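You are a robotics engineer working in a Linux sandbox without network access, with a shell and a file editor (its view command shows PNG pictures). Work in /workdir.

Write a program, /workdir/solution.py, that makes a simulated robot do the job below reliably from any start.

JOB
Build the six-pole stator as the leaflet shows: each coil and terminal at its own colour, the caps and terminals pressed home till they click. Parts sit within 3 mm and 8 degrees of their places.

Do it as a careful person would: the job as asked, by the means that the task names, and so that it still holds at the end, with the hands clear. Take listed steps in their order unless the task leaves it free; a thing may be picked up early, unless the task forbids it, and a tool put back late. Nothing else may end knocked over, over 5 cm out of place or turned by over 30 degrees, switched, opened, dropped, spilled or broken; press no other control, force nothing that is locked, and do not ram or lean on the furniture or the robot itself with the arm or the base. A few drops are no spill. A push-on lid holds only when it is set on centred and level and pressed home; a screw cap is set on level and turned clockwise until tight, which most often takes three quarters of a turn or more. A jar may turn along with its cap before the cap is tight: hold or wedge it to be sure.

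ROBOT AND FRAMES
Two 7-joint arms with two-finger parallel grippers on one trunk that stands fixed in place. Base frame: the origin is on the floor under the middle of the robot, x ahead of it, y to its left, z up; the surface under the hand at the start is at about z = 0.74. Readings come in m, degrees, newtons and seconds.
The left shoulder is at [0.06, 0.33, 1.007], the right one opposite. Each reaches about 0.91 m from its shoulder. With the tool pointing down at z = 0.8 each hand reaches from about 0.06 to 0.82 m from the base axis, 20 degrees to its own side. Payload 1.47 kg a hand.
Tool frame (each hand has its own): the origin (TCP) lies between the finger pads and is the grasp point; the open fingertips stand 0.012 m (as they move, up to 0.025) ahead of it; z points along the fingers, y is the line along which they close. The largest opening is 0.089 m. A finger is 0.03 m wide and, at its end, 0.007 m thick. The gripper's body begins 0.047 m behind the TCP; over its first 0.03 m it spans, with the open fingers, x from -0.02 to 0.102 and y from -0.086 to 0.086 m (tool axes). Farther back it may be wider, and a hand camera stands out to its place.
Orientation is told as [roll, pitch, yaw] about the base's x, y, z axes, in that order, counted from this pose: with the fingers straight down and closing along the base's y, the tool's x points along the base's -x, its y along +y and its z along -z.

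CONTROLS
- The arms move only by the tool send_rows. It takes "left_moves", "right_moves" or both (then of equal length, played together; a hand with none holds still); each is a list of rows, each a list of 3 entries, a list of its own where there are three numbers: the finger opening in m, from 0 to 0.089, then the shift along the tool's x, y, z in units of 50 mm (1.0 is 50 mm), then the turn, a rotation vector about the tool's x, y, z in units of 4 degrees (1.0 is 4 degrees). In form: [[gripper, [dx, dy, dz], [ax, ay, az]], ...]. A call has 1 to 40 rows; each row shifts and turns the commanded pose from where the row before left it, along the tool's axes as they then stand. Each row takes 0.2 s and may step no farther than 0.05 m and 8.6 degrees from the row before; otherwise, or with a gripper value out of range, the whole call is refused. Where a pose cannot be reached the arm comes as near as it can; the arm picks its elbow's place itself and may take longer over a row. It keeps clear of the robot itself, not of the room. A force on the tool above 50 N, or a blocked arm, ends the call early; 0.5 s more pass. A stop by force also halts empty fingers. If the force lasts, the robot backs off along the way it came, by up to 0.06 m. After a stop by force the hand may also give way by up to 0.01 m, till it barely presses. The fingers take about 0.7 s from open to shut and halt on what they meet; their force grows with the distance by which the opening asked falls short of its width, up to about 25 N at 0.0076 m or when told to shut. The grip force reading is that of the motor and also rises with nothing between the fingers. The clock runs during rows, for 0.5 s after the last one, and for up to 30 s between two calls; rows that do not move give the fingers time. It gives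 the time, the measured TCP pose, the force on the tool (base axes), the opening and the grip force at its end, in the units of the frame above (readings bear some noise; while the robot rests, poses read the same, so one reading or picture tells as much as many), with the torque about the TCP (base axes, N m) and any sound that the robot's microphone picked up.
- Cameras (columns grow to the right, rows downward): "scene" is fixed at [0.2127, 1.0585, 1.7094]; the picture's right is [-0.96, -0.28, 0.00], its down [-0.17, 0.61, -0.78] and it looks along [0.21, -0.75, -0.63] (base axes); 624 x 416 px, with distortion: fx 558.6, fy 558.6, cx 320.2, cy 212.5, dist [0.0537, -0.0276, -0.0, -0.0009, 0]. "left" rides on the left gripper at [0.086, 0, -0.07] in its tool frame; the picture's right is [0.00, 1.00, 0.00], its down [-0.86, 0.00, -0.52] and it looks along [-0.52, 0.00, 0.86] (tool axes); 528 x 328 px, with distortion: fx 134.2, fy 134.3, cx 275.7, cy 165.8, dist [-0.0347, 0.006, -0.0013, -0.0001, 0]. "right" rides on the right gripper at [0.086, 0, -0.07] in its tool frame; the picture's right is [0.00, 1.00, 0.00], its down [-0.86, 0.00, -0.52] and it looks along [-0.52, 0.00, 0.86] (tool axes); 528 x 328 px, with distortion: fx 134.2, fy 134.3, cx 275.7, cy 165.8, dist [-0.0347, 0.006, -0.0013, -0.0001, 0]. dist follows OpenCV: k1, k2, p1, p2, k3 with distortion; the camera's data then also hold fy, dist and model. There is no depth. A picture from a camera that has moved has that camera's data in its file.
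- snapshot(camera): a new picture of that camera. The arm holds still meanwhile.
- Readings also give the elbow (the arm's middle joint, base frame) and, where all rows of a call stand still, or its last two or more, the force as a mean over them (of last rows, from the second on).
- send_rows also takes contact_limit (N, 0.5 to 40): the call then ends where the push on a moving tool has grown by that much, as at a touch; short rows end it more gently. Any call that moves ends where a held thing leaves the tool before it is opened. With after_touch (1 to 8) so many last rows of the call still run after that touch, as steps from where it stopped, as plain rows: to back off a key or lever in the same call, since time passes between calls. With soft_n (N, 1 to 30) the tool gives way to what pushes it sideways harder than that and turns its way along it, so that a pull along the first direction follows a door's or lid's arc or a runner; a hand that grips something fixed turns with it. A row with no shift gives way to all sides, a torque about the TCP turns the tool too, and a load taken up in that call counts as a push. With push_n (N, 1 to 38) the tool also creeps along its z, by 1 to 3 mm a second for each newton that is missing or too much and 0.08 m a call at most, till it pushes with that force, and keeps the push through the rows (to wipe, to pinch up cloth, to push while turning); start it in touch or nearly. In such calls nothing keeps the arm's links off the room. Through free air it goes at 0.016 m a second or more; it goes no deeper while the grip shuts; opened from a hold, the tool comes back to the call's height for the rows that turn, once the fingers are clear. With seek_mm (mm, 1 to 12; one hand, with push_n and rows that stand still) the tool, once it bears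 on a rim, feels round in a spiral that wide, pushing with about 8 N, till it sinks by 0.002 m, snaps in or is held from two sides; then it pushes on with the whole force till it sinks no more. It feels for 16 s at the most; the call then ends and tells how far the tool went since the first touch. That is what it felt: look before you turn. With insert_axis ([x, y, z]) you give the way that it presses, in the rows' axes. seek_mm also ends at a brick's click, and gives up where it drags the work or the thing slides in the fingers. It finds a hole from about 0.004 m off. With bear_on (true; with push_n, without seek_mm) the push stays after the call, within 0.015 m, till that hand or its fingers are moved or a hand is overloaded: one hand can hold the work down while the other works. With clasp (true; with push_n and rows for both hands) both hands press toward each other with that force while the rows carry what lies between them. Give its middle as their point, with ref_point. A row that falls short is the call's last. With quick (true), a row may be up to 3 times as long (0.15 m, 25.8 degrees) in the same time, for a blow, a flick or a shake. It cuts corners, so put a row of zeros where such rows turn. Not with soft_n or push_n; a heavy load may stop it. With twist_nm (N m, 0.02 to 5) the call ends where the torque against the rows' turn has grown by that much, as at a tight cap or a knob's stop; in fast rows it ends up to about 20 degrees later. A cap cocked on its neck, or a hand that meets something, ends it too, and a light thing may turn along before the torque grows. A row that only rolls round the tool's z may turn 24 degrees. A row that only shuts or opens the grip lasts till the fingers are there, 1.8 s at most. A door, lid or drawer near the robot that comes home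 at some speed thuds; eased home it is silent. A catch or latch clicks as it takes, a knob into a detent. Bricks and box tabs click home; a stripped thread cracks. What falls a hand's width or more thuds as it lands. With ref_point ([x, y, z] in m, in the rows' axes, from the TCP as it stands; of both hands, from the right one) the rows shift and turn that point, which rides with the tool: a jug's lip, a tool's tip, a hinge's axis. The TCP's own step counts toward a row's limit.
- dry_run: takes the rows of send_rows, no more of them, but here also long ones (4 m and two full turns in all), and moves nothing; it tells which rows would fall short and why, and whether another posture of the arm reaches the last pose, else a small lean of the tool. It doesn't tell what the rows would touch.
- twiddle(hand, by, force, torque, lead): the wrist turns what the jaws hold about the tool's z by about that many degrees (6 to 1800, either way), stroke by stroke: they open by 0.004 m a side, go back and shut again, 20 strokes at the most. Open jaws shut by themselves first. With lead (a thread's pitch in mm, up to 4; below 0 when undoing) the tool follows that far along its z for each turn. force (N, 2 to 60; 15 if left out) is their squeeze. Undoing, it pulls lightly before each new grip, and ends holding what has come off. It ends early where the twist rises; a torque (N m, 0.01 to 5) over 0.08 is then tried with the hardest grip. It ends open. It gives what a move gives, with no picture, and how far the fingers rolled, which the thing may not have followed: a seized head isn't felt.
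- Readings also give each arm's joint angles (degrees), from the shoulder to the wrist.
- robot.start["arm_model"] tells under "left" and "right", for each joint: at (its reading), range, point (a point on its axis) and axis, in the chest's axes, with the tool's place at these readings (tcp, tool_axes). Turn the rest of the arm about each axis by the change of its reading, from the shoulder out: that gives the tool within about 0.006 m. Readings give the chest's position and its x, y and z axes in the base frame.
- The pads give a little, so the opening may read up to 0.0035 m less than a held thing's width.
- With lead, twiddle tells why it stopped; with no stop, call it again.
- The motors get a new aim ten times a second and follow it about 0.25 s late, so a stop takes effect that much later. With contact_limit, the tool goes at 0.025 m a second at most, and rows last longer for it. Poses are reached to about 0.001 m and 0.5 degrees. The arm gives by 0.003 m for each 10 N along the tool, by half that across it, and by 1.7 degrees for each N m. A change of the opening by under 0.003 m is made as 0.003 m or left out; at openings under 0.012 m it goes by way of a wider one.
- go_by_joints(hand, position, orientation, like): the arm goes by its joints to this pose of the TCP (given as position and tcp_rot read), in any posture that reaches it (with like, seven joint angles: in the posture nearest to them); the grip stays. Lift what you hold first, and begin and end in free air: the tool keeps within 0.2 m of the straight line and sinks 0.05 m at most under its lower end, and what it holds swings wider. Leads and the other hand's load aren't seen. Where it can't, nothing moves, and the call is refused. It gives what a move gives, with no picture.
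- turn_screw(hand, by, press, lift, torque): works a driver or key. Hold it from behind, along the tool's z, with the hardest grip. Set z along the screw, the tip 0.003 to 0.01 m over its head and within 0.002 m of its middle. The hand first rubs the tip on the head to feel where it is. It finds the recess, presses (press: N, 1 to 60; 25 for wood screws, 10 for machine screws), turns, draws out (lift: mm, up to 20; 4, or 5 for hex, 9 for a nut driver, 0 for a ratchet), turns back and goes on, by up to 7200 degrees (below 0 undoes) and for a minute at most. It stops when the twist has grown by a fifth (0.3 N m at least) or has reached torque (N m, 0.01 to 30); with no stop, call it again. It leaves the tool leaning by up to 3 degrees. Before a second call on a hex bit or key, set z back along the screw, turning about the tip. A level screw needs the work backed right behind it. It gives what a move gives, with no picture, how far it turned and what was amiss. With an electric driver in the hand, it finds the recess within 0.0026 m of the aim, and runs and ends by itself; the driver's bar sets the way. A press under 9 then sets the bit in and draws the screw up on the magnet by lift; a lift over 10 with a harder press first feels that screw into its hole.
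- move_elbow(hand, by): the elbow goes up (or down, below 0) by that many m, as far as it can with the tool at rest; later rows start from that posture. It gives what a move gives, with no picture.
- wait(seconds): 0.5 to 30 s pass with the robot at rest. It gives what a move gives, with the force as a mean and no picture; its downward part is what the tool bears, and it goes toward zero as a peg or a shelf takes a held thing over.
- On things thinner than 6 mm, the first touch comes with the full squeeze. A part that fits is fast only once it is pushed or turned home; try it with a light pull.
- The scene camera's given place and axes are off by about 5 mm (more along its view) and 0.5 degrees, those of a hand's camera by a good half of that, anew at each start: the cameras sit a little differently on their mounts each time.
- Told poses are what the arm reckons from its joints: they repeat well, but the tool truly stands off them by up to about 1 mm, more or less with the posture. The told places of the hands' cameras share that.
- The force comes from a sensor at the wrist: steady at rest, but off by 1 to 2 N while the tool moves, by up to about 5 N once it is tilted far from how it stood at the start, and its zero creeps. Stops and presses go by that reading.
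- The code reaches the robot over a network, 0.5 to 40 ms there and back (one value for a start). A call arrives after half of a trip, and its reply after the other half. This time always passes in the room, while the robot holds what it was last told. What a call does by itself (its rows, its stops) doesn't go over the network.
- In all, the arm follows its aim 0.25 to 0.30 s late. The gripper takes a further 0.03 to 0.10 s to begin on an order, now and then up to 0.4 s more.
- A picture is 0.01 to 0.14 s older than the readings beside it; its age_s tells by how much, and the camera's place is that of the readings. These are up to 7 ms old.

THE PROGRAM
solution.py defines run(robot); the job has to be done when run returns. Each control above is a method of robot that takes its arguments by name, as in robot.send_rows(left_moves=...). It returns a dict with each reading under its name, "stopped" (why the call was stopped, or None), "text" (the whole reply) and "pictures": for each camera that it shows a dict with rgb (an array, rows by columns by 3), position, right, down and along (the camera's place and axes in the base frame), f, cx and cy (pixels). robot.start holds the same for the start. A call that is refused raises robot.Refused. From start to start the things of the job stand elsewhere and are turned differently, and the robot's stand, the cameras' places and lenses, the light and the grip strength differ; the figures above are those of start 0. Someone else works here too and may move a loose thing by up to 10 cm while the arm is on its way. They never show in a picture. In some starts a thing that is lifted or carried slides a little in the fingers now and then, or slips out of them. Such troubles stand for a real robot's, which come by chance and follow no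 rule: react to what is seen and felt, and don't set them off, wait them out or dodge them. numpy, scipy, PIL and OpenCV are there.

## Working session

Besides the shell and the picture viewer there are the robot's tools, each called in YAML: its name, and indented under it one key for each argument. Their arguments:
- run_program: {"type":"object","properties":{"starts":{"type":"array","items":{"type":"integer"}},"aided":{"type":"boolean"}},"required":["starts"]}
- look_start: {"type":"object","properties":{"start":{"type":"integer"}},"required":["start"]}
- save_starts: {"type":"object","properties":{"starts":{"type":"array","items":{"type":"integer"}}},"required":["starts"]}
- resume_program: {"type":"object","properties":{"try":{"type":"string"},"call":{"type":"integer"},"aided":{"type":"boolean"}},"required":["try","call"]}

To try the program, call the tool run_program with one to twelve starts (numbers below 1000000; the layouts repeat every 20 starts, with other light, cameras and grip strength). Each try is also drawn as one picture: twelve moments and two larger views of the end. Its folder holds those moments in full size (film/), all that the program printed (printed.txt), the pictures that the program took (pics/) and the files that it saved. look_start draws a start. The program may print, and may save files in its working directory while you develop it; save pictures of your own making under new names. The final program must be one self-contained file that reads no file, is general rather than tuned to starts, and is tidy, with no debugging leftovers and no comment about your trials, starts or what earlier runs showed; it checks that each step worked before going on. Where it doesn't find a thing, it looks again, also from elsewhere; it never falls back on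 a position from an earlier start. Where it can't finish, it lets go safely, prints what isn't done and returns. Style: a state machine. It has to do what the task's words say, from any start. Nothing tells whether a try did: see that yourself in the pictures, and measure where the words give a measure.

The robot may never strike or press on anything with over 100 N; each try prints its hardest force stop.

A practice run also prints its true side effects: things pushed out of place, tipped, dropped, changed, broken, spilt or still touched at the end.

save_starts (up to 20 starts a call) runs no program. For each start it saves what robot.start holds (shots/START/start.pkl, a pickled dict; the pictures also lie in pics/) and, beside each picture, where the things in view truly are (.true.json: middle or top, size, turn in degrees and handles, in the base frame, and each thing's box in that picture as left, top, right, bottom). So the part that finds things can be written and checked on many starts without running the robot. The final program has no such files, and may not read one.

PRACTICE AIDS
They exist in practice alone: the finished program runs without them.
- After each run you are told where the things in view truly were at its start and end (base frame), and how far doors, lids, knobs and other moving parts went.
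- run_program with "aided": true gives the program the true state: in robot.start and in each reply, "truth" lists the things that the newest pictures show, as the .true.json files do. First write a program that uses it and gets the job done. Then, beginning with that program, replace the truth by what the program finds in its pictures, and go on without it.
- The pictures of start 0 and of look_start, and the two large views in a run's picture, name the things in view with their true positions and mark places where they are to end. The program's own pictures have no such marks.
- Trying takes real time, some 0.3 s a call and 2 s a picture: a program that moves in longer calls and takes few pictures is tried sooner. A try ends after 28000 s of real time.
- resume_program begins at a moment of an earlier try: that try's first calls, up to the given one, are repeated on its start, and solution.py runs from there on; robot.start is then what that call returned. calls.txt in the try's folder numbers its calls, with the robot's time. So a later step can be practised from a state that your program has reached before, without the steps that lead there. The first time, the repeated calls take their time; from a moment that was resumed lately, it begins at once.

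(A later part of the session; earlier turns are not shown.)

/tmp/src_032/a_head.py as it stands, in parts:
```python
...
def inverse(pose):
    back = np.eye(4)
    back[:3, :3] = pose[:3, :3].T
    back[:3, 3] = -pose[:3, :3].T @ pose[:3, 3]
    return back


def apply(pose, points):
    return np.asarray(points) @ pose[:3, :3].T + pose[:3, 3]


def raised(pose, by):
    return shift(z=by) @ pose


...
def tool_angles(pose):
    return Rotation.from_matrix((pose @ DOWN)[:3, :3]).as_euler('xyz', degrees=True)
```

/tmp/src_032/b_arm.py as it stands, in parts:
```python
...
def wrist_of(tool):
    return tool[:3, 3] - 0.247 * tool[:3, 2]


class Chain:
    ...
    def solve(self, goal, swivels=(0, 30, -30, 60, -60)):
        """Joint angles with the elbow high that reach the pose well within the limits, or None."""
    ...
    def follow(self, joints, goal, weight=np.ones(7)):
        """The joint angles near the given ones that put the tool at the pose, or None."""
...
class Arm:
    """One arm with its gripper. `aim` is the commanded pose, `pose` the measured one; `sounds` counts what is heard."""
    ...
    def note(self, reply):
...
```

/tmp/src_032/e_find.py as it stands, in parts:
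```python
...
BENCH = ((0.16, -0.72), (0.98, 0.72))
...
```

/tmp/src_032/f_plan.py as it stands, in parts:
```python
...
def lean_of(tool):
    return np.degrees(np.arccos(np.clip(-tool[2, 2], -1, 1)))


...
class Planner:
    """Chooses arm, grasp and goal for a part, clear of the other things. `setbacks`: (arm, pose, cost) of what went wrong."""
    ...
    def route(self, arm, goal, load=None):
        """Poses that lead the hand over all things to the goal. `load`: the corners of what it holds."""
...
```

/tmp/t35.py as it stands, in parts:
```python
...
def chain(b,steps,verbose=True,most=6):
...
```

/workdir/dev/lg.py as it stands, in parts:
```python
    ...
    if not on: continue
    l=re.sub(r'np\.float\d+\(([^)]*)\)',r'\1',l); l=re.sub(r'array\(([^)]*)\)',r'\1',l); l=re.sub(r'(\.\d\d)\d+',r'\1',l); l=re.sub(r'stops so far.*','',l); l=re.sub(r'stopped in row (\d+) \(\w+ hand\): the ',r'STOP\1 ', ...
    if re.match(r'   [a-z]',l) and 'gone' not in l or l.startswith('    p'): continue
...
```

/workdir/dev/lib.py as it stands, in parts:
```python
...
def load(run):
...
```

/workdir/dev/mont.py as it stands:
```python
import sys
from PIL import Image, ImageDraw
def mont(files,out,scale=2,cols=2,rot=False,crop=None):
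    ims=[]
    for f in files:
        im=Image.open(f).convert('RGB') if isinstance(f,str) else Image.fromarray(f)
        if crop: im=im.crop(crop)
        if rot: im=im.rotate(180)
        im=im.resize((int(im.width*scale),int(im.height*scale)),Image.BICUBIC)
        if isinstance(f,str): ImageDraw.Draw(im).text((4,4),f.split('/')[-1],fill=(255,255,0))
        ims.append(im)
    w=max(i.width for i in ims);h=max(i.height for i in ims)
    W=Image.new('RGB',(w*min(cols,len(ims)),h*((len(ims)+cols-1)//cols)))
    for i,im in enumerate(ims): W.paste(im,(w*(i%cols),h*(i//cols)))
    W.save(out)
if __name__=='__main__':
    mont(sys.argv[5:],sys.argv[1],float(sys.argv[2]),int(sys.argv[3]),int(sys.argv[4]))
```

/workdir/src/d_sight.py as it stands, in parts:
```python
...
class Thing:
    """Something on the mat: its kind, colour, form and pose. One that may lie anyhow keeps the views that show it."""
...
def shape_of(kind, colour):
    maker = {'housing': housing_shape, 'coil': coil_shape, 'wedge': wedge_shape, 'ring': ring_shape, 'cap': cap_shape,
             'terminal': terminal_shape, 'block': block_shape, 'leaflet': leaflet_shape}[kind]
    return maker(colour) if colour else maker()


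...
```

```bash
cd /workdir; for f in runs/020_start133 runs/020_start137 runs/022_start18[1256] runs/030_start19[239] runs/031_start206 runs/032_start213 runs/033_start21[123]; do echo == $f; awk '/^STATE/{s=$0} /out of reach|was blocked|REFUSED|leant| go_b /{print s " | " $0}' $f/log.txt | sed -E 's/F \[[^]]*\] w [0-9.]+//; s/right hand out of reach, approached as far as the arm can//; s/left hand out of reach, approached as far as the arm can//; s/\(1 is at the shoulder\)//g; s/stops so far.*//; s/STATE //' | cut -c1-230; done; python3 - <<'EOF'
import pickle
st=pickle.load(open('/workdir/runs/033_start213/start.pkl','rb'))
print(st['arm_model']['right']['range'], st['arm_model']['left']['range'])
EOF
```

```text
== runs/020_start133
survey None |    [24] go_b l t51 n0 [467.3 -18.3 940. ] [0.1, -0.2, 89.9]  
approach ('green coil', 330) |    [109] go_b l t252 n0 [497.2 193.5 940.3] [0.3, 0.1, -56.3]  
carry ('green coil', 330) |    [123] go_b l t275 n0 [511.1 -54.5 940.4] [0.3, 0.2, 149.5]  
carry ('wedge', 180) |    [292] go_b l t550 n0 [416.1 -31.6 940. ] [0.1, 0.3, 0.2]  
search ('cap', 112) |    [433] go_b r t808 n0 [ 392.2 -350.5  939.5] [0.1, 0.1, -90.1]  
carry ('cap', 112) |    [450] go_b r t850 n0 [451.1  32.9 940.3] [-0.1, 0.0, 141.9]  
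carry ('red terminal', 210) |    [511] send r t954 n35 [ 357.2 -229.6  813.5] [14.4, -18.6, -36.4]   : row 24 (row 24: the arm would meet the robot's body; short by 0.014 m and 6.0 degrees)
carry ('red terminal', 210) | REFUSED go_by_joints it found no way there; nothing moved
== runs/020_start137
survey None |    [13] go_b l t33 n0 [537.5 521.8 970.1] [0.1, 0.2, 30.1]  
survey None |    [18] go_b l t42 n0 [317.  541.3 969.8] [0.1, -0.1, 49.9]  
survey None |    [57] go_b r t131 n0 [419.3  99.4 940.5] [-0.2, 0.1, -90.0]  
carry ('green terminal', None) | REFUSED go_by_joints it found no way there; nothing moved
choose ('green terminal', None) |    [568] go_b r t1102 n0 [ 319.8 -560.4 1040. ] [0.0, -0.1, -45.0]  
approach ('green terminal', 180) |    [573] go_b l t1118 n0 [346.7 -38.5 940. ] [-0.3, 59.8, 179.7]  
carry ('yellow terminal', None) |    [620] go_b l t1210 n0 [393.1 -38.5 940.4] [-0.1, 30.1, 179.5]  
== runs/022_start181
survey None |    [2] send r t13 n21 [ 307.3 -542.  1040.7] [0.3, 6.6, -17.9]   : row 17 (row 17: joint 1, 7 at its end ; short by 0.004 m and 8.0 degrees)
survey None |    [4] go_b r t17 n0 [ 319.8 -559.6 1040.1] [0.2, 0.0, -45.0]  
survey None |    [32] go_b l t67 n0 [448.7 -36.3 940.4] [0.1, 0.2, 0.2]  
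survey None |    [62] go_b r t139 n0 [450.3 -31.3 939.8] [-0.2, -0.2, -0.3]  
approach ('green terminal', 180) |    [619] go_b r t1151 n0 [ 300.5 -214.9  939.8] [-0.2, 44.8, -94.4]  
carry ('green terminal', 180) |    [634] go_b r t1176 n0 [394.2 -30.3 940.1] [1.9, -45.0, -1.2]  
== runs/022_start182
survey None |    [22] go_b l t50 n0 [466.9 -13.8 940.4] [0.0, 0.2, 90.0]  
carry ('wedge', 240) |    [308] go_b l t582 n0 [443.9 -74.9 939.3] [0.1, 0.2, -120.2]  
approach ('wedge', 300) |    [324] go_b r t614 n0 [ 609.5 -195.3  939.7] [-0.1, 0.0, 125.7]  
carry ('red terminal', 210) |    [497] go_b r t914 n0 [406.5 -67.1 940.4] [1.0, -45.1, 29.5]  
carry ('red terminal', None) |    [510] go_b r t938 n0 [352.7 -83.8 940.2] [0.1, 45.0, -76.3]  
search ('red terminal', 210) |    [525] go_b r t973 n0 [349.4 -71.  939.4] [-0.1, 0.0, 89.8]  
approach ('red terminal', 210) |    [536] go_b r t998 n0 [ 355.1 -112.6  939.9] [0.1, 45.2, -72.0]  
carry ('red terminal', 210) | REFUSED go_by_joints it found no way there; nothing moved
carry ('red terminal', 210) |    [583] go_b r t1079 n0 [405.3 -66.9 940.3] [0.4, -45.1, 29.7]  
approach ('green terminal', 180) |    [627] go_b r t1166 n0 [ 318.5 -122.2  940.1] [-0.2, 44.9, -90.2]  
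carry ('green terminal', 180) |    [649] go_b r t1200 n0 [395.1 -29.6 940.2] [0.3, -44.9, -0.1]  
== runs/022_start185
survey None |    [55] go_b r t122 n0 [449.1  20.7 940.2] [0.0, 0.3, 0.1]  
approach ('yellow terminal', 150) |    [599] send l t1116 n40 [379.4 302.6 913.7] [34.1, 15.0, -124.2]   : row 30 (row 30: the arm would meet the robot's body; short by 0.011 m and 4.0 degrees)
approach ('yellow terminal', 150) |    [602] go_b l t1121 n0 [289.7   9.2 939.8] [-0.1, 60.1, 119.7]  
carry ('yellow terminal', 150) |    [618] go_b l t1147 n0 [413.7  62.6 940.2] [1.1, -30.2, -60.6]  
== runs/022_start186
survey None |    [27] go_b l t56 n0 [499.  -79.6 940.7] [0.1, 0.2, -0.2]  
survey None |    [42] go_b r t100 n0 [ 620.8 -230.3  970. ] [0.0, 0.0, -0.1]  
survey None |    [54] go_b r t123 n0 [ 520.4 -100.4  939.8] [0.0, -0.1, -179.8]  
carry ('ring', 0) |    [369] go_b r t710 n0 [547.1 -36.8 940.1] [0.6, -0.3, -33.4]  
approach ('green terminal', None) |    [516] go_b r t968 n0 [ 325.8 -276.4  940.5] [-0.1, 29.8, -124.3]  
approach ('green terminal', None) |    [520] send r t975 n11 [ 325.8 -277.6  823.2] [0.0, 29.8, -124.2]   : row 9 (row 9: the arm would meet the robot's body; short by 0.005 m and 0.0 degrees)
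carry ('green terminal', None) |    [531] go_b r t992 n0 [ 363.7 -135.3  939.4] [0.0, 29.9, 150.1]  
== runs/030_start192
survey None |    [27] go_b l t54 n0 [416.5 -10.9 940.2] [0.1, 0.0, 90.0]  
approach ('yellow coil', 270) |    [66] go_b r t177 n0 [512.7 111.7 940. ] [0.1, 0.3, -45.4]  
carry ('wedge', 60) |    [244] go_b l t479 n0 [448.1  16.1 940.5] [-0.1, 0.0, -120.0]  
approach ('wedge', 240) |    [305] go_b l t581 n0 [511.4 299.4 939.5] [-0.2, 0.0, -83.3]  
search ('red terminal', 210) |    [494] go_b r t907 n0 [ 374.9 -238.   939.8] [-0.1, -0.3, 89.8]  
approach ('green terminal', 180) |    [558] go_b r t1022 n0 [273.5  32.7 939.6] [-0.4, 60.0, -120.3]  
carry ('green terminal', 180) | REFUSED go_by_joints it found no way there; nothing moved
press ('green terminal', 180) |    [590] go_b r t1072 n0 [367.  -29.9 940.3] [0.1, 0.1, -30.3]  
approach ('yellow terminal', 150) |    [620] go_b r t1133 n0 [ 426.2 -246.6  940.7] [-0.1, 60.1, -60.0]  
== runs/030_start193
approach ('green coil', 330) |    [110] go_b l t263 n0 [495.5 194.2 939.9] [-0.2, -0.1, -56.0]  
approach ('wedge', 240) |    [326] go_b l t639 n0 [666.6 271.4 939.9] [0.2, 0.1, -37.4]  
carry ('wedge', 240) |    [339] go_b l t664 n0 [442.  -78.  940.4] [-0.1, 0.6, 60.0]  
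approach ('wedge', None) |    [376] send r t736 n40 [ 373.6 -290.2  917.9] [-34.7, 11.5, 120.3]   : row 29 (row 29: the arm would meet the robot's body; short by 0.004 m and 1.0 degrees)
approach ('wedge', None) |    [379] go_b r t740 n0 [280.5  14.3 940.2] [0.4, 60.1, -119.8]  
carry ('wedge', None) | REFUSED go_by_joints it found no way there; nothing moved
carry ('red terminal', 210) |    [597] send r t1118 n37 [ 280.7 -228.   809.2] [7.7, 12.0, -78.9]   : row 15 (row 15: joint 6, 7 at its end ; short by 0.005 m and 5.0 degrees)
carry ('red terminal', 210) | REFUSED go_by_joints it found no way there; nothing moved
carry ('red terminal', 210) |    [600] send r t1124 n40 [413.6 -80.4 942.4] [117.2, 20.6, -36.8]  stopped in row 21 (right hand): the arm was blocked; the com the right forearm leant on something, up to 45 N hardest press of base,
carry ('red terminal', None) |    [601] send r t1130 n27 [ 392.6 -246.5  801.8] [-0.2, 45.0, -140.9]   the right forearm leant on something, up to 9 N hardest press of base, trunk or arm so far: 41 N 
carry ('red terminal', None) | REFUSED go_by_joints it found no way there; nothing moved
approach ('red terminal', None) |    [613] go_b r t1156 n0 [ 381.2 -252.9  939.4] [-0.1, 30.1, -140.0]   hardest press of base, trunk or arm so far: 41 N 
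carry ('red terminal', None) | REFUSED go_by_joints it found no way there; nothing moved
search ('red terminal', None) |    [633] go_b r t1192 n0 [ 559.5 -286.   939.8] [-0.2, 0.0, 0.2]   hardest press of base, trunk or arm so far: 41 N 
approach ('red terminal', 210) |    [648] send r t1225 n4 [ 606.5 -270.7  912.6] [0.1, 44.9, -30.9]   : row 3 (row 3: the arm is stretched; short by 0.028 m and 0.0 degrees) hardest press of base, trunk or arm so far: 41 N 
approach ('red terminal', 210) |    [649] go_b r t1226 n0 [ 597.1 -265.9  940.1] [0.2, 45.0, -30.8]   hardest press of base, trunk or arm so far: 41 N 
carry ('red terminal', 210) |    [665] go_b r t1253 n0 [404.1 -67.7 939.9] [-0.2, -45.0, 30.0]   hardest press of base, trunk or arm so far: 41 N 
== runs/030_start199
survey None |    [6] go_b l t20 n0 [379.5 130.1 969.5] [0.2, 0.0, 5.1]  
carry ('green coil', 330) |    [124] go_b l t280 n0 [561.2  45.8 940.4] [-0.7, -0.2, 150.4]  
carry ('wedge', 60) |    [244] go_b l t472 n0 [547.  116.2 939.4] [0.1, 0.3, -119.9]  
carry ('wedge', 180) |    [295] go_b l t559 n0 [465.8  69.7 939.8] [0.0, 0.1, -0.1]  
approach ('yellow terminal', 150) | REFUSED go_by_joints it found no way there; nothing moved
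carry ('yellow terminal', 150) |    [619] send l t1138 n40 [527.7  94.4 906.3] [29.2, -35.1, -76.7]   : row 35 (row 35: joint 3, 7 at its end ; short by 0.005 m and 2.0 degrees)
carry ('yellow terminal', 150) |    [620] send l t1139 n2 [526.8  94.5 915. ] [29.8, -35.2, -77.1]   : row 1 (row 1: joint 3, 7 at its end ; short by 0.024 m and 1.0 degrees)
carry ('yellow terminal', 150) | REFUSED go_by_joints it found no way there; nothing moved
carry ('yellow terminal', 150) |    [622] send l t1140 n13 [532.7 134.9 906.8] [30.2, -28.8, -71.7]   : row 3 (row 3: the arm can't take that pose from this posture; short by 0.004 m and 1.0 degrees)
carry ('yellow terminal', None) |    [625] go_b l t1151 n0 [496.3 -97.2 940.7] [0.1, 59.9, 149.7]  
== runs/031_start206
survey None |    [26] go_b l t55 n0 [501.1 -82.1 939.9] [-0.2, 0.1, 0.1]  
survey None |    [41] go_b r t100 n0 [ 619.5 -229.5  970.2] [0.0, 0.0, 0.0]  
survey None |    [54] go_b r t123 n0 [519.9 -99.7 940.3] [-0.1, -0.1, -180.0]  
approach ('wedge', None) |    [440] go_b l t855 n0 [621.9 157.4 940.4] [1.1, 58.8, 72.5]  
approach ('wedge', 240) |    [462] go_b l t896 n0 [529.  101.7 940.6] [-0.2, -0.1, -60.0]  
relocate ('ring', None) |    [542] go_b r t1052 n0 [500.5 -68.5 970.3] [-0.1, 0.2, 6.8]  
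search ('cap', -112) |    [714] go_b r t1376 n0 [ 560.5 -482.1  940.6] [-0.1, 0.0, 0.2]  
carry ('cap', -112) |    [739] go_b r t1428 n0 [ 491.4 -150.6  940.2] [-0.2, 0.2, -22.1]  
approach ('green terminal', None) |    [796] send r t1520 n11 [ 325.6 -276.1  832.4] [0.1, 29.8, -124.8]   : row 7 (row 7: the arm would meet the robot's body; short by 0.005 m and 0.0 degrees)
carry ('green terminal', None) |    [807] go_b r t1540 n0 [ 413.9 -113.6  939.9] [-0.1, 30.1, 58.9]  
search ('green terminal', None) |    [859] go_b r t1664 n0 [ 576.1 -170.3  939.9] [-0.1, -0.2, -89.8]   
inspect ('cap', None) |    [913] go_b r t1814 n0 [520.9 -79.5 940.4] [0.2, -0.1, -129.9]   
search None |    [1126] go_b l t2158 n0 [500.7 195.6 949.5] [0.1, -0.2, 180.0]   
search None |    [1135] go_b l t2174 n0 [521.2 -64.  940.1] [0.1, 0.2, 89.9]   
press ('cap', 0) |    [1171] send l t2245 n3 [597.3 -85.3 864.1] [-1.0, 2.2, 119.6]  stopped in row 3 (left hand): the arm was blocked; the comma 
search None |    [1310] go_b r t2526 n0 [ 441.3 -134.8  939.9] [-0.1, 0.3, 22.9]   
search None |    [1317] go_b r t2542 n0 [ 474.4 -109.8  939.7] [0.2, 0.0, 113.0]   
search None |    [1344] go_b r t2601 n0 [ 421.3 -503.8  969.5] [-0.1, 0.0, -4.0]   
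search None |    [1413] go_b l t2771 n0 [501.3 195.1 949.9] [0.1, -0.3, -88.0]   
search None |    [1422] go_b l t2786 n0 [520.9 -64.4 940.7] [0.0, -0.1, -178.0]   
search None |    [1446] go_b l t2837 n0 [ 473.8 -108.9  940.2] [-0.2, 0.0, 137.9]   
search None |    [1468] go_b r t2899 n0 [552.7 -55.1 940.5] [-0.2, 0.1, -109.0]   
press ('cap', 0) |    [1570] send l t3145 n3 [597.  -84.9 864. ] [-1.0, 2.4, 120.2]  stopped in row 3 (left hand): the arm was blocked; the comma 
search ('green terminal', 180) |    [1669] go_b r t3334 n0 [ 370.  -140.4  939.7] [-0.2, -0.2, 90.0]   
press ('yellow terminal', 150) |    [1774] go_b r t3546 n0 [473.7 -54.2 940.3] [-0.3, -0.2, -60.0]   
== runs/032_start213
survey None |    [29] go_b l t57 n0 [449.8 -30.2 939.6] [-0.1, -0.1, 0.2]  
approach ('green coil', 330) |    [117] go_b l t266 n0 [495.9 194.1 940. ] [0.1, 0.1, -56.7]  
carry ('green coil', 150) |    [155] go_b l t326 n0 [428.   -7.1 940.2] [0.5, 0.0, -29.4]  
approach ('wedge', 180) |    [307] go_b l t590 n0 [289.3 186.2 940. ] [-0.1, 0.0, -15.3]  
approach ('wedge', 300) |    [389] go_b l t731 n0 [666.8 272.  939.8] [-0.2, 0.1, -36.7]  
carry ('ring', 0) |    [430] go_b r t809 n0 [497.2  11.9 940. ] [0.6, 0.1, -32.6]  
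approach ('red terminal', 210) |    [575] go_b r t1060 n0 [ 372.6 -264.2  940.5] [-0.1, 45.0, -136.5]  
carry ('red terminal', 210) |    [589] send r t1081 n36 [ 283.  -234.   808.7] [7.0, 15.1, -83.1]   : row 13 (row 13: joint 6, 7 at its end ; short by 0.004 m and 4.0 degrees)
carry ('red terminal', 210) | REFUSED go_by_joints it found no way there; nothing moved
carry ('red terminal', 210) |    [592] send r t1088 n40 [ 421.7 -105.8  956.5] [118.0, 24.9, -38.7]  stopped in row 20 (right hand): the arm was blocked; the com the right forearm leant on something, up to 33 N 
carry ('red terminal', None) | REFUSED go_by_joints it found no way there; nothing moved
relocate ('red terminal', None) |    [603] send r t1114 n29 [481.  -15.6 958.8] [2.8, 12.2, -110.1]   : row 27 (row 27: joint 1, 7 at its end ; short by 0.011 m and 6.0 degrees) 
relocate ('red terminal', None) |    [605] go_b r t1120 n0 [469.7 -30.6 969.3] [0.0, 0.1, -113.1]   
carry ('red terminal', 210) |    [633] send r t1172 n37 [ 284.2 -221.2  807.9] [9.2, 14.7, -79.7]   : row 14 (row 14: joint 6, 7 at its end ; short by 0.005 m and 4.0 degrees) 
carry ('red terminal', 210) | REFUSED go_by_joints it found no way there; nothing moved
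carry ('red terminal', 210) |    [636] send r t1178 n39 [415.5 -80.4 938.7] [115.1, 19.8, -37.9]  stopped in row 19 (right hand): the arm was blocked; the com the right forearm leant on something, up to 28 N 
carry ('red terminal', None) |    [637] send r t1184 n27 [ 394.2 -248.9  801.3] [0.3, 44.9, -139.5]   the right forearm leant on something, up to 6 N 
carry ('red terminal', None) | REFUSED go_by_joints it found no way there; nothing moved
relocate ('red terminal', None) |    [647] send r t1205 n29 [507.4   1.7 942. ] [19.4, 25.8, -89.8]   : row 24 (row 24: joint 7 at its end ; short by 0.007 m and 5.0 degrees) 
relocate ('red terminal', None) |    [648] send r t1205 n2 [507.6   1.  946.1] [19.4, 25.8, -90.3]   : row 1 (row 1: joint 7 at its end ; short by 0.024 m and 0.0 degrees) 
relocate ('red terminal', None) |    [649] go_b r t1213 n0 [469.2 -30.1 970.1] [0.0, 0.0, -95.8]   
approach ('red terminal', 210) |    [660] go_b r t1243 n0 [ 372.3 -267.4  939.6] [0.0, 45.0, -139.4]   
carry ('red terminal', 210) |    [674] send r t1264 n37 [ 283.  -233.6  806.4] [8.4, 11.2, -79.5]   : row 15 (row 15: joint 6, 7 at its end ; short by 0.006 m and 5.0 degrees) 
carry ('red terminal', 210) | REFUSED go_by_joints it found no way there; nothing moved
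carry ('red terminal', 210) |    [677] send r t1271 n40 [417.7 -93.8 953.9] [117.8, 23.3, -38.5]  stopped in row 20 (right hand): the arm was blocked; the com the right forearm leant on something, up to 30 N 
carry ('red terminal', None) | REFUSED go_by_joints it found no way there; nothing moved
relocate ('red terminal', None) |    [687] send r t1297 n30 [521.    9.1 936.7] [35.0, 26.2, -74.1]   : row 24 (row 24: joint 7 at its end ; short by 0.01 m and 7.0 degrees) 
relocate ('red terminal', None) |    [688] send r t1298 n2 [519.7   8.7 946.9] [35.4, 26.3, -74.1]   : row 1 (row 1: joint 7 at its end ; short by 0.023 m and 1.0 degrees) 
relocate ('red terminal', None) |    [689] go_b r t1302 n0 [469.4 -30.2 969.6] [-0.1, -0.1, -79.0]   
relocate ('red terminal', None) |    [694] go_b r t1316 n0 [469.6 -30.  969.8] [0.1, 0.2, 41.0]   
approach ('red terminal', None) |    [703] go_b r t1340 n0 [ 381.6 -256.8  940.1] [-0.2, 29.8, -140.2]   
search ('red terminal', None) |    [720] go_b r t1369 n0 [ 497.3 -242.6  939.5] [-0.1, -0.3, -0.1]   
search ('yellow terminal', None) |    [883] go_b r t1659 n0 [422.7  -4.4 939.8] [0.0, 0.0, 45.9]   
search None |    [895] go_b r t1692 n0 [426.9  -8.9 940. ] [0.1, 0.3, 69.1]   
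== runs/033_start211
survey None |    [12] go_b l t36 n0 [666.6 219.1 970. ] [0.0, -0.1, -0.1]  
survey None |    [27] go_b l t64 n0 [566.8  88.8 940.7] [0.1, 0.1, 90.2]  
carry ('green coil', 330) |    [126] go_b l t278 n0 [611.6  45.5 939.6] [-0.4, 0.0, 149.9]  
approach ('yellow terminal', 150) |    [663] send l t1188 n39 [279.2 399.9 928.1] [31.7, 36.6, -63.9]   : row 22 (row 22: the arm would meet the robot's body; short by 0.01 m and 3.0 degrees)
approach ('yellow terminal', 150) |    [665] go_b l t1192 n0 [363.8  10.5 940.5] [-0.2, 60.0, 179.7]  
== runs/033_start212
survey None |    [11] go_b l t28 n0 [521.8 121.6 970.4] [-0.1, 0.0, 0.0]  
survey None |    [24] go_b l t52 n0 [421.6  -8.8 940.1] [0.1, 0.0, -179.8]  
approach ('yellow coil', 270) |    [67] go_b r t181 n0 [511.  112.4 940.4] [0.2, 0.2, -45.1]  
carry ('wedge', 60) |    [282] go_b l t560 n0 [446.1  18.1 940. ] [-0.3, 0.5, -120.0]  
search ('ring', 0) |    [441] go_b r t840 n0 [430.8 -30.3 939.8] [-0.1, 0.1, -0.2]  
search ('red terminal', 210) |    [630] go_b r t1183 n0 [347.6 -69.1 939.6] [0.1, 0.1, 89.8]  
carry ('green terminal', 180) | REFUSED go_by_joints it found no way there; nothing moved
press ('green terminal', 180) |    [697] go_b r t1295 n0 [366.3 -28.9 940.2] [-0.1, 0.2, -30.0]  
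== runs/033_start213
survey None |    [29] go_b l t59 n0 [449.4 -31.3 940.2] [0.0, 0.2, -0.2]  
approach ('green coil', 330) |    [113] go_b l t251 n0 [495.4 194.6 940.2] [0.0, -0.2, -56.6]  
carry ('green coil', 150) |    [150] go_b l t310 n0 [429.3  -7.3 940.7] [0.4, 0.0, -29.7]  
carry ('wedge', 180) |    [302] go_b l t570 n0 [416.4 -30.9 940.5] [-0.1, 0.9, 0.0]  
search ('wedge', 240) |    [356] go_b l t662 n0 [443.7 -73.8 940.1] [0.0, 0.1, -179.8]  
carry ('ring', 0) |    [400] go_b r t750 n0 [497.5  11.6 940.5] [0.6, 0.0, -32.4]  
carry ('red terminal', 210) |    [563] send r t1018 n36 [ 281.6 -231.   809.1] [6.5, 14.5, -81.8]   : row 14 (row 14: joint 6, 7 at its end ; short by 0.006 m and 5.0 degrees)
carry ('red terminal', 210) | REFUSED go_by_joints it found no way there; nothing moved
carry ('red terminal', 210) |    [566] send r t1024 n40 [ 432.3 -104.2  941.5] [116.6, 25.7, -39.5]  stopped in row 20 (right hand): the arm was blocked (forearm the right forearm leant on something, up to 25 N 
carry ('red terminal', None) |    [567] send r t1030 n26 [ 392.1 -245.8  803.8] [-0.2, 44.9, -138.8]   the right forearm leant on something, up to 5 N 
carry ('red terminal', None) | REFUSED go_by_joints it found no way there; nothing moved
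relocate ('red terminal', None) |    [576] send r t1049 n29 [485.4 -14.7 960.1] [3.4, 12.7, -110.3]   : row 27 (row 27: joint 1, 7 at its end ; short by 0.011 m and 7.0 degrees) 
relocate ('red terminal', None) |    [578] go_b r t1055 n0 [469.8 -30.7 970. ] [-0.1, 0.0, -112.9]   
carry ('red terminal', 210) |    [597] send r t1096 n36 [ 280.3 -223.8  807.2] [8.0, 14.8, -80.1]   : row 14 (row 14: joint 6, 7 at its end ; short by 0.006 m and 5.0 degrees) 
carry ('red terminal', 210) | REFUSED go_by_joints it found no way there; nothing moved
carry ('red terminal', 210) |    [600] send r t1102 n40 [427.7 -96.1 939. ] [115.8, 23.9, -39.1]  stopped in row 20 (right hand): the arm was blocked; the com the right forearm leant on something, up to 40 N 
carry ('red terminal', None) | REFUSED go_by_joints it found no way there; nothing moved
relocate ('red terminal', None) |    [611] send r t1128 n29 [500.5   1.4 942.2] [18.1, 25.3, -90.5]   : row 24 (row 24: joint 7 at its end ; short by 0.006 m and 5.0 degrees) 
relocate ('red terminal', None) |    [612] send r t1130 n2 [499.9   1.3 946.3] [18.1, 25.3, -90.5]   : row 1 (row 1: joint 7 at its end ; short by 0.023 m and 0.0 degrees) 
relocate ('red terminal', None) |    [613] go_b r t1134 n0 [470.  -30.5 970.1] [0.0, -0.1, -95.8]   
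search ('red terminal', None) |    [630] go_b r t1174 n0 [ 397.7 -232.8  939.8] [0.0, 0.1, 0.0]   
[[-175.0, 175.0], [-116.0, 118.0], [-175.0, 175.0], [-3.0, 181.0], [-175.0, 175.0], [-95.0, 178.0], [-175.0, 175.0]] [[-175.0, 175.0], [-116.0, 118.0], [-175.0, 175.0], [-3.0, 181.0], [-175.0, 175.0], [-95.0, 178.0], [-175.0, 175.0]]
```

```bash
cd /workdir; cat > /tmp/t70.py <<'EOF'
exec(open('/workdir/dev/lib.py').read())
run='033_start213'
S,cams=load(run); st=pickle.load(open(f'/workdir/runs/{run}/start.pkl','rb'))
class R: start=st
arms=[Arm(R,s,Counter()) for s in('left','right')]; arm=arms[1]
for i in range(112,122): print(i,S[i]['tag'],S[i]['cam'],S[i]['last']['right_joint angles'],S[i]['last']['right_elbow'],S[i]['last']['right_tcp_rot'])
s=S[120]; arm.note(s['last']); arm.aim=raised(arm.pose,0.02); arm.opening=0
T=[Thing(*t) for t in s['things']]; k,c,pose,gt,goal,step=s['part']; T=[t for t in T if (t.kind,t.colour)!=(k,c)]
hover=raised(goal@gt,0.02); print('solve start',np.degrees(arm.chain.solve(arm.aim)),'goal',np.degrees(arm.chain.solve(hover)))
P=Planner(arms,T,np.array(BENCH),arm,[]); path=P.route(arm,hover,apply(inverse(gt),shape_of(k,c).corners))
j=arm.joints
for p in path[::2]:
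    j2=arm.chain.follow(j,p); j=j if j2 is None else j2
    print(p[:3,3]*1e3,tool_angles(p),round(lean_of(p)),wrist_of(p)*1e3,np.degrees(j).round(), j2 is None)
print(arm.chain.axes,arm.chain.points,np.degrees(arm.chain.zero))
EOF
python3 /tmp/t70.py; grep -rn "dry_run" dev/*.py | head; ls dev
```

```text
112 search right [-7.7, -9.0, 8.0, 134.8, 1.6, 53.8, -90.5] [0.0669, -0.3241, 1.3051] [0.3, 0.0, -90.2]
113 approach right [-10.5, -2.3, 4.7, 137.9, 0.4, 44.3, -94.0] [0.1011, -0.333, 1.3018] [0.0, 0.1, -92.1]
114 approach right [-10.4, 5.2, 4.5, 140.3, -0.5, 34.5, -93.4] [0.1382, -0.3401, 1.2941] [0.0, 0.1, -92.1]
115 grasp right [-10.0, 11.2, 4.1, 141.3, -2.4, 27.4, -91.7] [0.1669, -0.345, 1.2841] [0.2, -0.3, -92.1]
116 align right [20.8, 19.7, 25.5, 110.6, -10.8, 52.1, 0.0] [0.1858, -0.258, 1.267] [0.2, -0.1, -128.3]
117 check right [19.9, 16.0, 26.3, 108.3, -8.0, 57.3, -1.5] [0.1711, -0.265, 1.276] [-0.2, 0.2, -128.9]
118 approach right [9.1, -30.0, -4.3, 173.5, 92.9, 24.1, -123.7] [-0.0391, -0.3498, 1.287] [0.2, 45.0, -136.5]
119 approach right [6.7, -12.4, -5.1, 169.3, 114.4, 30.0, -150.6] [0.049, -0.3361, 1.304] [0.2, 45.0, -136.5]
120 grasp right [7.8, -0.3, -2.8, 163.3, 127.7, 32.7, -161.0] [0.111, -0.3261, 1.3001] [0.1, 45.0, -137.5]
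121 relocate right [37.8, 7.1, -1.8, 107.9, 0.3, 65.1, -31.2] [0.131, -0.2771, 1.291] [-0.1, 0.0, -112.9]
solve start [   6.41   -5.98   -0.02  164.53  123.39   29.78 -154.49] goal [  62.49   -6.93  -29.93  146.87 -143.89    7.43  -36.35]
[ 392.5  -245.4   803.73] [   0.1   45.  -137.5] 45 [ 263.44 -363.08  978.39] [   9.  -10.   -2.  165.  120.   28. -150.] False
[ 361.62 -223.31  805.52] [   0.25   41.41 -127.07] 41 [ 262.29 -353.04  990.75] [  13.  -15.   -0.  169.  106.   26. -141.] False
[ 332.08 -208.85  806.83] [   0.5    37.32 -116.93] 37 [ 262.36 -341.4  1003.24] [  15.  -20.    1.  172.   91.   26. -131.] False
[ 303.91 -202.03  807.17] [   0.71   32.66 -107.15] 33 [ 261.67 -328.48 1015.1 ] [  16.  -26.    4.  176.   74.   28. -120.] False
[ 284.48 -207.19  807.17] [  1.81  27.19 -97.64] 27 [ 261.74 -317.94 1026.77] [  14.  -31.    6.  178.   59.   31. -113.] False
[ 271.14 -215.56  807.17] [  2.78  21.41 -88.58] 22 [ 261.39 -305.9  1036.85] [  11.  -35.   10.  179.   48.   35. -111.] False
[ 263.88 -227.16  807.17] [  3.62  15.29 -79.91] 16 [ 259.9  -293.88 1044.95] [   9.  -38.   14.  180.   39.   38. -111.] False
[ 269.16 -238.96  807.17] [  5.16   8.94 -71.53] 10 [ 260.19 -282.24 1050.18] [   8.  -38.   17.  179.   33.   37. -113.] False
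[ 279.51 -248.1   807.17] [  6.5    2.52 -63.4 ] 7 [ 259.36 -270.26 1052.34] [   7.  -38.   20.  179.   28.   33. -116.] False
[ 294.91 -254.59  813.44] [  7.67  -3.98 -55.44] 9 [ 258.13 -259.28 1057.64] [   5.  -38.   23.  179.   23.   30. -119.] False
[ 316.09 -252.1   814.52] [  9.21 -10.22 -47.53] 14 [ 257.74 -246.89 1054.48] [   4.  -34.   26.  179.   19.   22. -123.] False
[ 337.62 -244.48  814.52] [ 10.36 -16.31 -39.56] 19 [ 256.73 -235.28 1047.72] [   1.  -29.   30.  178.   14.   12. -125.] False
[ 359.5  -231.74  814.52] [ 11.14 -22.23 -31.41] 25 [ 256.37 -224.68 1038.85] [  -7.  -23.   38.  177.    8.    1. -127.] False
[ 377.55 -209.9   814.52] [ 11.64 -27.53 -22.87] 30 [ 255.15 -212.35 1029.05] [ -21.  -19.   53.  176.    3.  -10. -129.] False
[ 392.2  -184.99  814.52] [ 11.34 -32.47 -13.83] 34 [ 254.36 -201.07 1018.85] [ -41.  -17.   75.  174.    1.  -20. -133.] False
[ 403.45 -157.    889.46] [ 10.2  -36.93  -4.15] 38 [ 254.6  -190.08 1083.78] [  -0.  -26.   31.  172.   -8.   -6. -138.] False
[ 408.74 -111.58  889.46] [  6.43 -42.04  11.99] 42 [ 253.71 -172.78 1071.75] [ -11.  -20.   44.  169.  -12.  -17. -144.] False
[404.15 -68.25 888.03] [  0.   -45.    29.96] 45 [ 252.83 -155.48 1062.68] [ -22.  -15.   58.  167.  -13.  -24. -155.] False
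[[ 0.    0.    1.  ]
 [-0.98 -0.18  0.  ]
 [ 0.12 -0.65  0.75]
 [-0.61  0.55  0.57]
 [ 0.66  0.75 -0.  ]
 [-0.75  0.66 -0.  ]
 [ 0.   -0.   -1.  ]] [[ 0.06 -0.33  1.01]
 [ 0.06 -0.33  1.01]
 [ 0.09 -0.52  1.23]
 [ 0.13 -0.49  1.24]
 [ 0.4  -0.27  1.31]
 [ 0.4  -0.27  1.31]
 [ 0.45 -0.21  1.21]] [ 100.11  -41.47  -59.52  114.27  -35.03   89.93 -131.56]
dev/e3.py:28:    r=robot.dry_run(right_moves=[[0.05,[-4,0,0],[0,0,0]],[0.05,[0,0,0],[0,0,-30]]]); print(r)
dev/e3.py:29:    r=robot.dry_run(right_moves=[[0.05,[-1,0,0],[0,0,0]],[0.05,[0,0,0],[0,0,30]]]); print(r)
dev/e3.py:30:    r=robot.dry_run(right_moves=[[0.05,[0,0,0],[0,0,-30]]]); print(r)
dev/rec.py:27:            if name=='dry_run': return r
ba.py
ba4.pkl
base.py
colstat.py
e1.py
e2.py
e3.py
e4.py
e5.py
e6.py
e7.py
e8.py
e9.py
ed.py
exp.py
fit.py
geo.py
ins.py
kin.py
lg.py
lib.py
mock.py
mont.py
p_drop.py
p_late.py
p_move.py
p_ring.py
pk.py
plantest.py
reach.py
rec.py
sh.py
sm.py
srch.py
surv.py
```

```bash
cd /workdir; cat dev/exp.py | head -30; cat dev/p_ring.py | head -30; cat dev/plantest.py; cat dev/reach.py | head -30; grep -l "dry_run" runs/*/calls.txt | head -3; grep -h -A6 "fall short\|would" runs/00*/printed.txt | head -20 | cut -c1-600
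```

```text
import pickle
np.set_printoptions(precision=1,suppress=True,linewidth=190)
SHOTS=[]
def snap(arm,tag=''):
    r=arm.robot.snapshot(camera=arm.side)
    SHOTS.append(dict(tag=tag,cam=arm.side,pic=r['pictures'][arm.side],truth=r.get('truth'),last={k:v for k,v in arm.reply.items() if k not in('pictures','truth')}))
    pickle.dump(SHOTS,open('shots.pkl','wb'))
    return r
def show(arm,tag,ref=None):
    p=arm.pose if ref is None else inverse(ref)@arm.pose
    f=arm.force if ref is None else ref[:3,:3].T@arm.force
    print(tag,'t',arm.reply['time'],p[:3,3]*1e3,tool_angles(p),'F',f,'T',arm.reply[arm.side+'_wrist_torque'],'w',arm.width,(arm.stopped or '')[:70],[l for l in arm.text.split('\n') if not l.startswith(('left_','right_','chest','time','stopped','left joints','right joints'))])
def T(x,y,z,yaw): return tool_pose([x,y,z],[0,0,yaw])
def yawpath(arm,goal):
    q=arm.chain.solve(goal); d=np.degrees((q[6]-arm.joints[6])-(q[0]-arm.joints[0]))*-arm.chain.sense
    a=wrapped(heading(goal[:3,0])-heading(arm.aim[:3,0])); a+=360*round((d-a)/360)
    out=[]
    for i in (1,2):
        p=turn('z',a*i/3)@arm.aim; p[:3,3]=arm.aim[:3,3]+(goal[:3,3]-arm.aim[:3,3])*i/3; out.append(p)
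    return out+[goal]

def prepare(b):
    for steps in ORDER[:4]:
        for s in steps: b.seated[s]=Move(None,None,None,None,None,s,0)
exec(open('/workdir/dev/lib.py').read())
def test(run):
    w=pickle.load(open(f'/workdir/runs/{run}/world.pkl','rb')); st=pickle.load(open(f'/workdir/runs/{run}/start.pkl','rb'))
    b=Builder(type('R',(),dict(start=st))); b.things=[Thing(*t) for t in w['things']]; b.mat=w['mat']; out=[]; t0=time.time()
    for n in range(40):
        steps=b.open_steps()
        if not steps: break
        parts=[t for t in b.loose_parts() if (t.kind,t.colour)==steps[0][:2]]; t=time.time()
        m=b.planner.plan(parts,steps)
        if m is None:
            out.append(f'NONE {steps[0]} {[fmt(p) for p in parts]}'); p=parts[0] if parts else Thing(*steps[0][:2],None); p.pose=seat_pose(steps[0],b.one(SEATS[p.kind].base)); b.seated[steps[0]]=Move(None,p,None,None,None,None,0)
            if not parts: b.things.append(p)
            continue
        a,g=lean_of(m.part.pose@m.grasp.tool),lean_of(m.goal@m.grasp.tool)
        out.append(f"{m.part.kind[:4]}{m.arm.side[0].upper()}{m.step.angle if m.step else '>'+str((m.goal[:2,3]*1e3).astype(int))}:{m.cost:.1f}"+(f'({a:.0f}/{g:.0f})' if max(a,g)>3 else '')+(f'[{time.time()-t:.0f}s]' if time.time()-t>2 else ''))
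        b.arm=m.arm; m.part.pose=m.goal
        if m.step: b.seated[m.step]=m
    print(run,round(time.time()-t0),' '.join(out))
for r in sys.argv[1:]: test(r)
import pickle,json,time
for f in ('a_head','b_arm'): exec(open(f'/workdir/src/{f}.py').read())
np.set_printoptions(precision=0,suppress=True,linewidth=170)
s=pickle.load(open('/workdir/shots/1/start.pkl','rb'))
for side,sg in(('left',1),('right',-1)):
    c=Chain(s,side)
    for x,y,yaw,z in ((0.33,0.14,5,.97),(0.55,0.14,5,.97),(0.55,0.42,5,.97),(0.55,0.42,25,.97),(0.33,0.42,30,.97),(0.33,0.42,50,.97),(0.42,0.28,180,.97),(0.46,0.03,180,.9),(0.5,0.0,270,.9),(0.54,0.03,90,.9),(0.25,0.33,180,0.82),(0.27,0.33,180,0.82)):
        q=c.solve(tool_pose([x,sg*y,z],[0,0,sg*yaw])); print(side,x,y,yaw,None if q is None else np.degrees(q))
    for r in (0.3,0.45,0.6,0.7):
        print(r,[yaw for yaw in range(-30,30,2) if c.solve(tool_pose([0.06+r,0.33*sg,0.82],[0,0,yaw])) is None])
runs/005_start1/calls.txt
{'stopped': None, 'text': 'right hand would fall short: row 1, 2 (row 1: joint 1, 7 at its end (1 is at the shoulder); short by 0.037 m and 0.0 degrees; no clear posture reaches the last pose from here; it does with the tool turned by [15.0, -26.0, 0.0] degrees about the base axes)', 'right hand would fall short': 'row 1, 2 (row 1: joint 1, 7 at its end (1 is at the shoulder); short by 0.037 m and 0.0 degrees; no clear posture reaches the last pose from here; it does with the tool turned by [15.0, -26.0, 0.0] degrees about the base axes)', 'truth': [{'name': 'yellow-topped pole coil', 'centre'
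{'stopped': None, 'text': 'every row is in reach', 'every row is in reach': '', 'truth': [{'name': 'yellow-topped pole coil', 'centre': [0.292, 0.081, 0.774], 'size': [0.037, 0.034, 0.068], 'yaw': 46.0, 'tilt': 0, 'foot_top_z': [0.74, 0.808]}, {'name': 'green-topped pole coil', 'centre': [0.371, 0.246, 0.774], 'size': [0.037, 0.034, 0.068], 'yaw': 108.0, 'tilt': 0, 'foot_top_z': [0.74, 0.808]}, {'name': 'red-topped pole coil', 'centre': [0.299, 0.354, 0.774], 'size': [0.037, 0.034, 0.068], 'yaw': -151.0, 'tilt': 0, 'foot_top_z': [0.74, 0.808]}, {'name': 'yellow-topped pole coil', 'centre': [0.
{'stopped': None, 'text': 'right hand would fall short: row 1 (row 1: joint 7 at its end (1 is at the shoulder); short by 0.0 m and 83.0 degrees; another posture of the arm reaches the last pose)', 'right hand would fall short': 'row 1 (row 1: joint 7 at its end (1 is at the shoulder); short by 0.0 m and 83.0 degrees; another posture of the arm reaches the last pose)', 'truth': [{'name': 'yellow-topped pole coil', 'centre': [0.292, 0.081, 0.774], 'size': [0.037, 0.034, 0.068], 'yaw': 46.0, 'tilt': 0, 'foot_top_z': [0.74, 0.808]}, {'name': 'green-topped pole coil', 'centre': [0.371, 0.246, 0.77
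time: 80.7
left_position: [0.4431, 0.1338, 1.012]
left_tcp_rot: [0.0, 0.0, 0.0]
left_contact_force: [-0.2, 0.0, -0.1]
left_wrist_torque: [-0.02, -0.02, 0.0]
left_width: 0.0888
```

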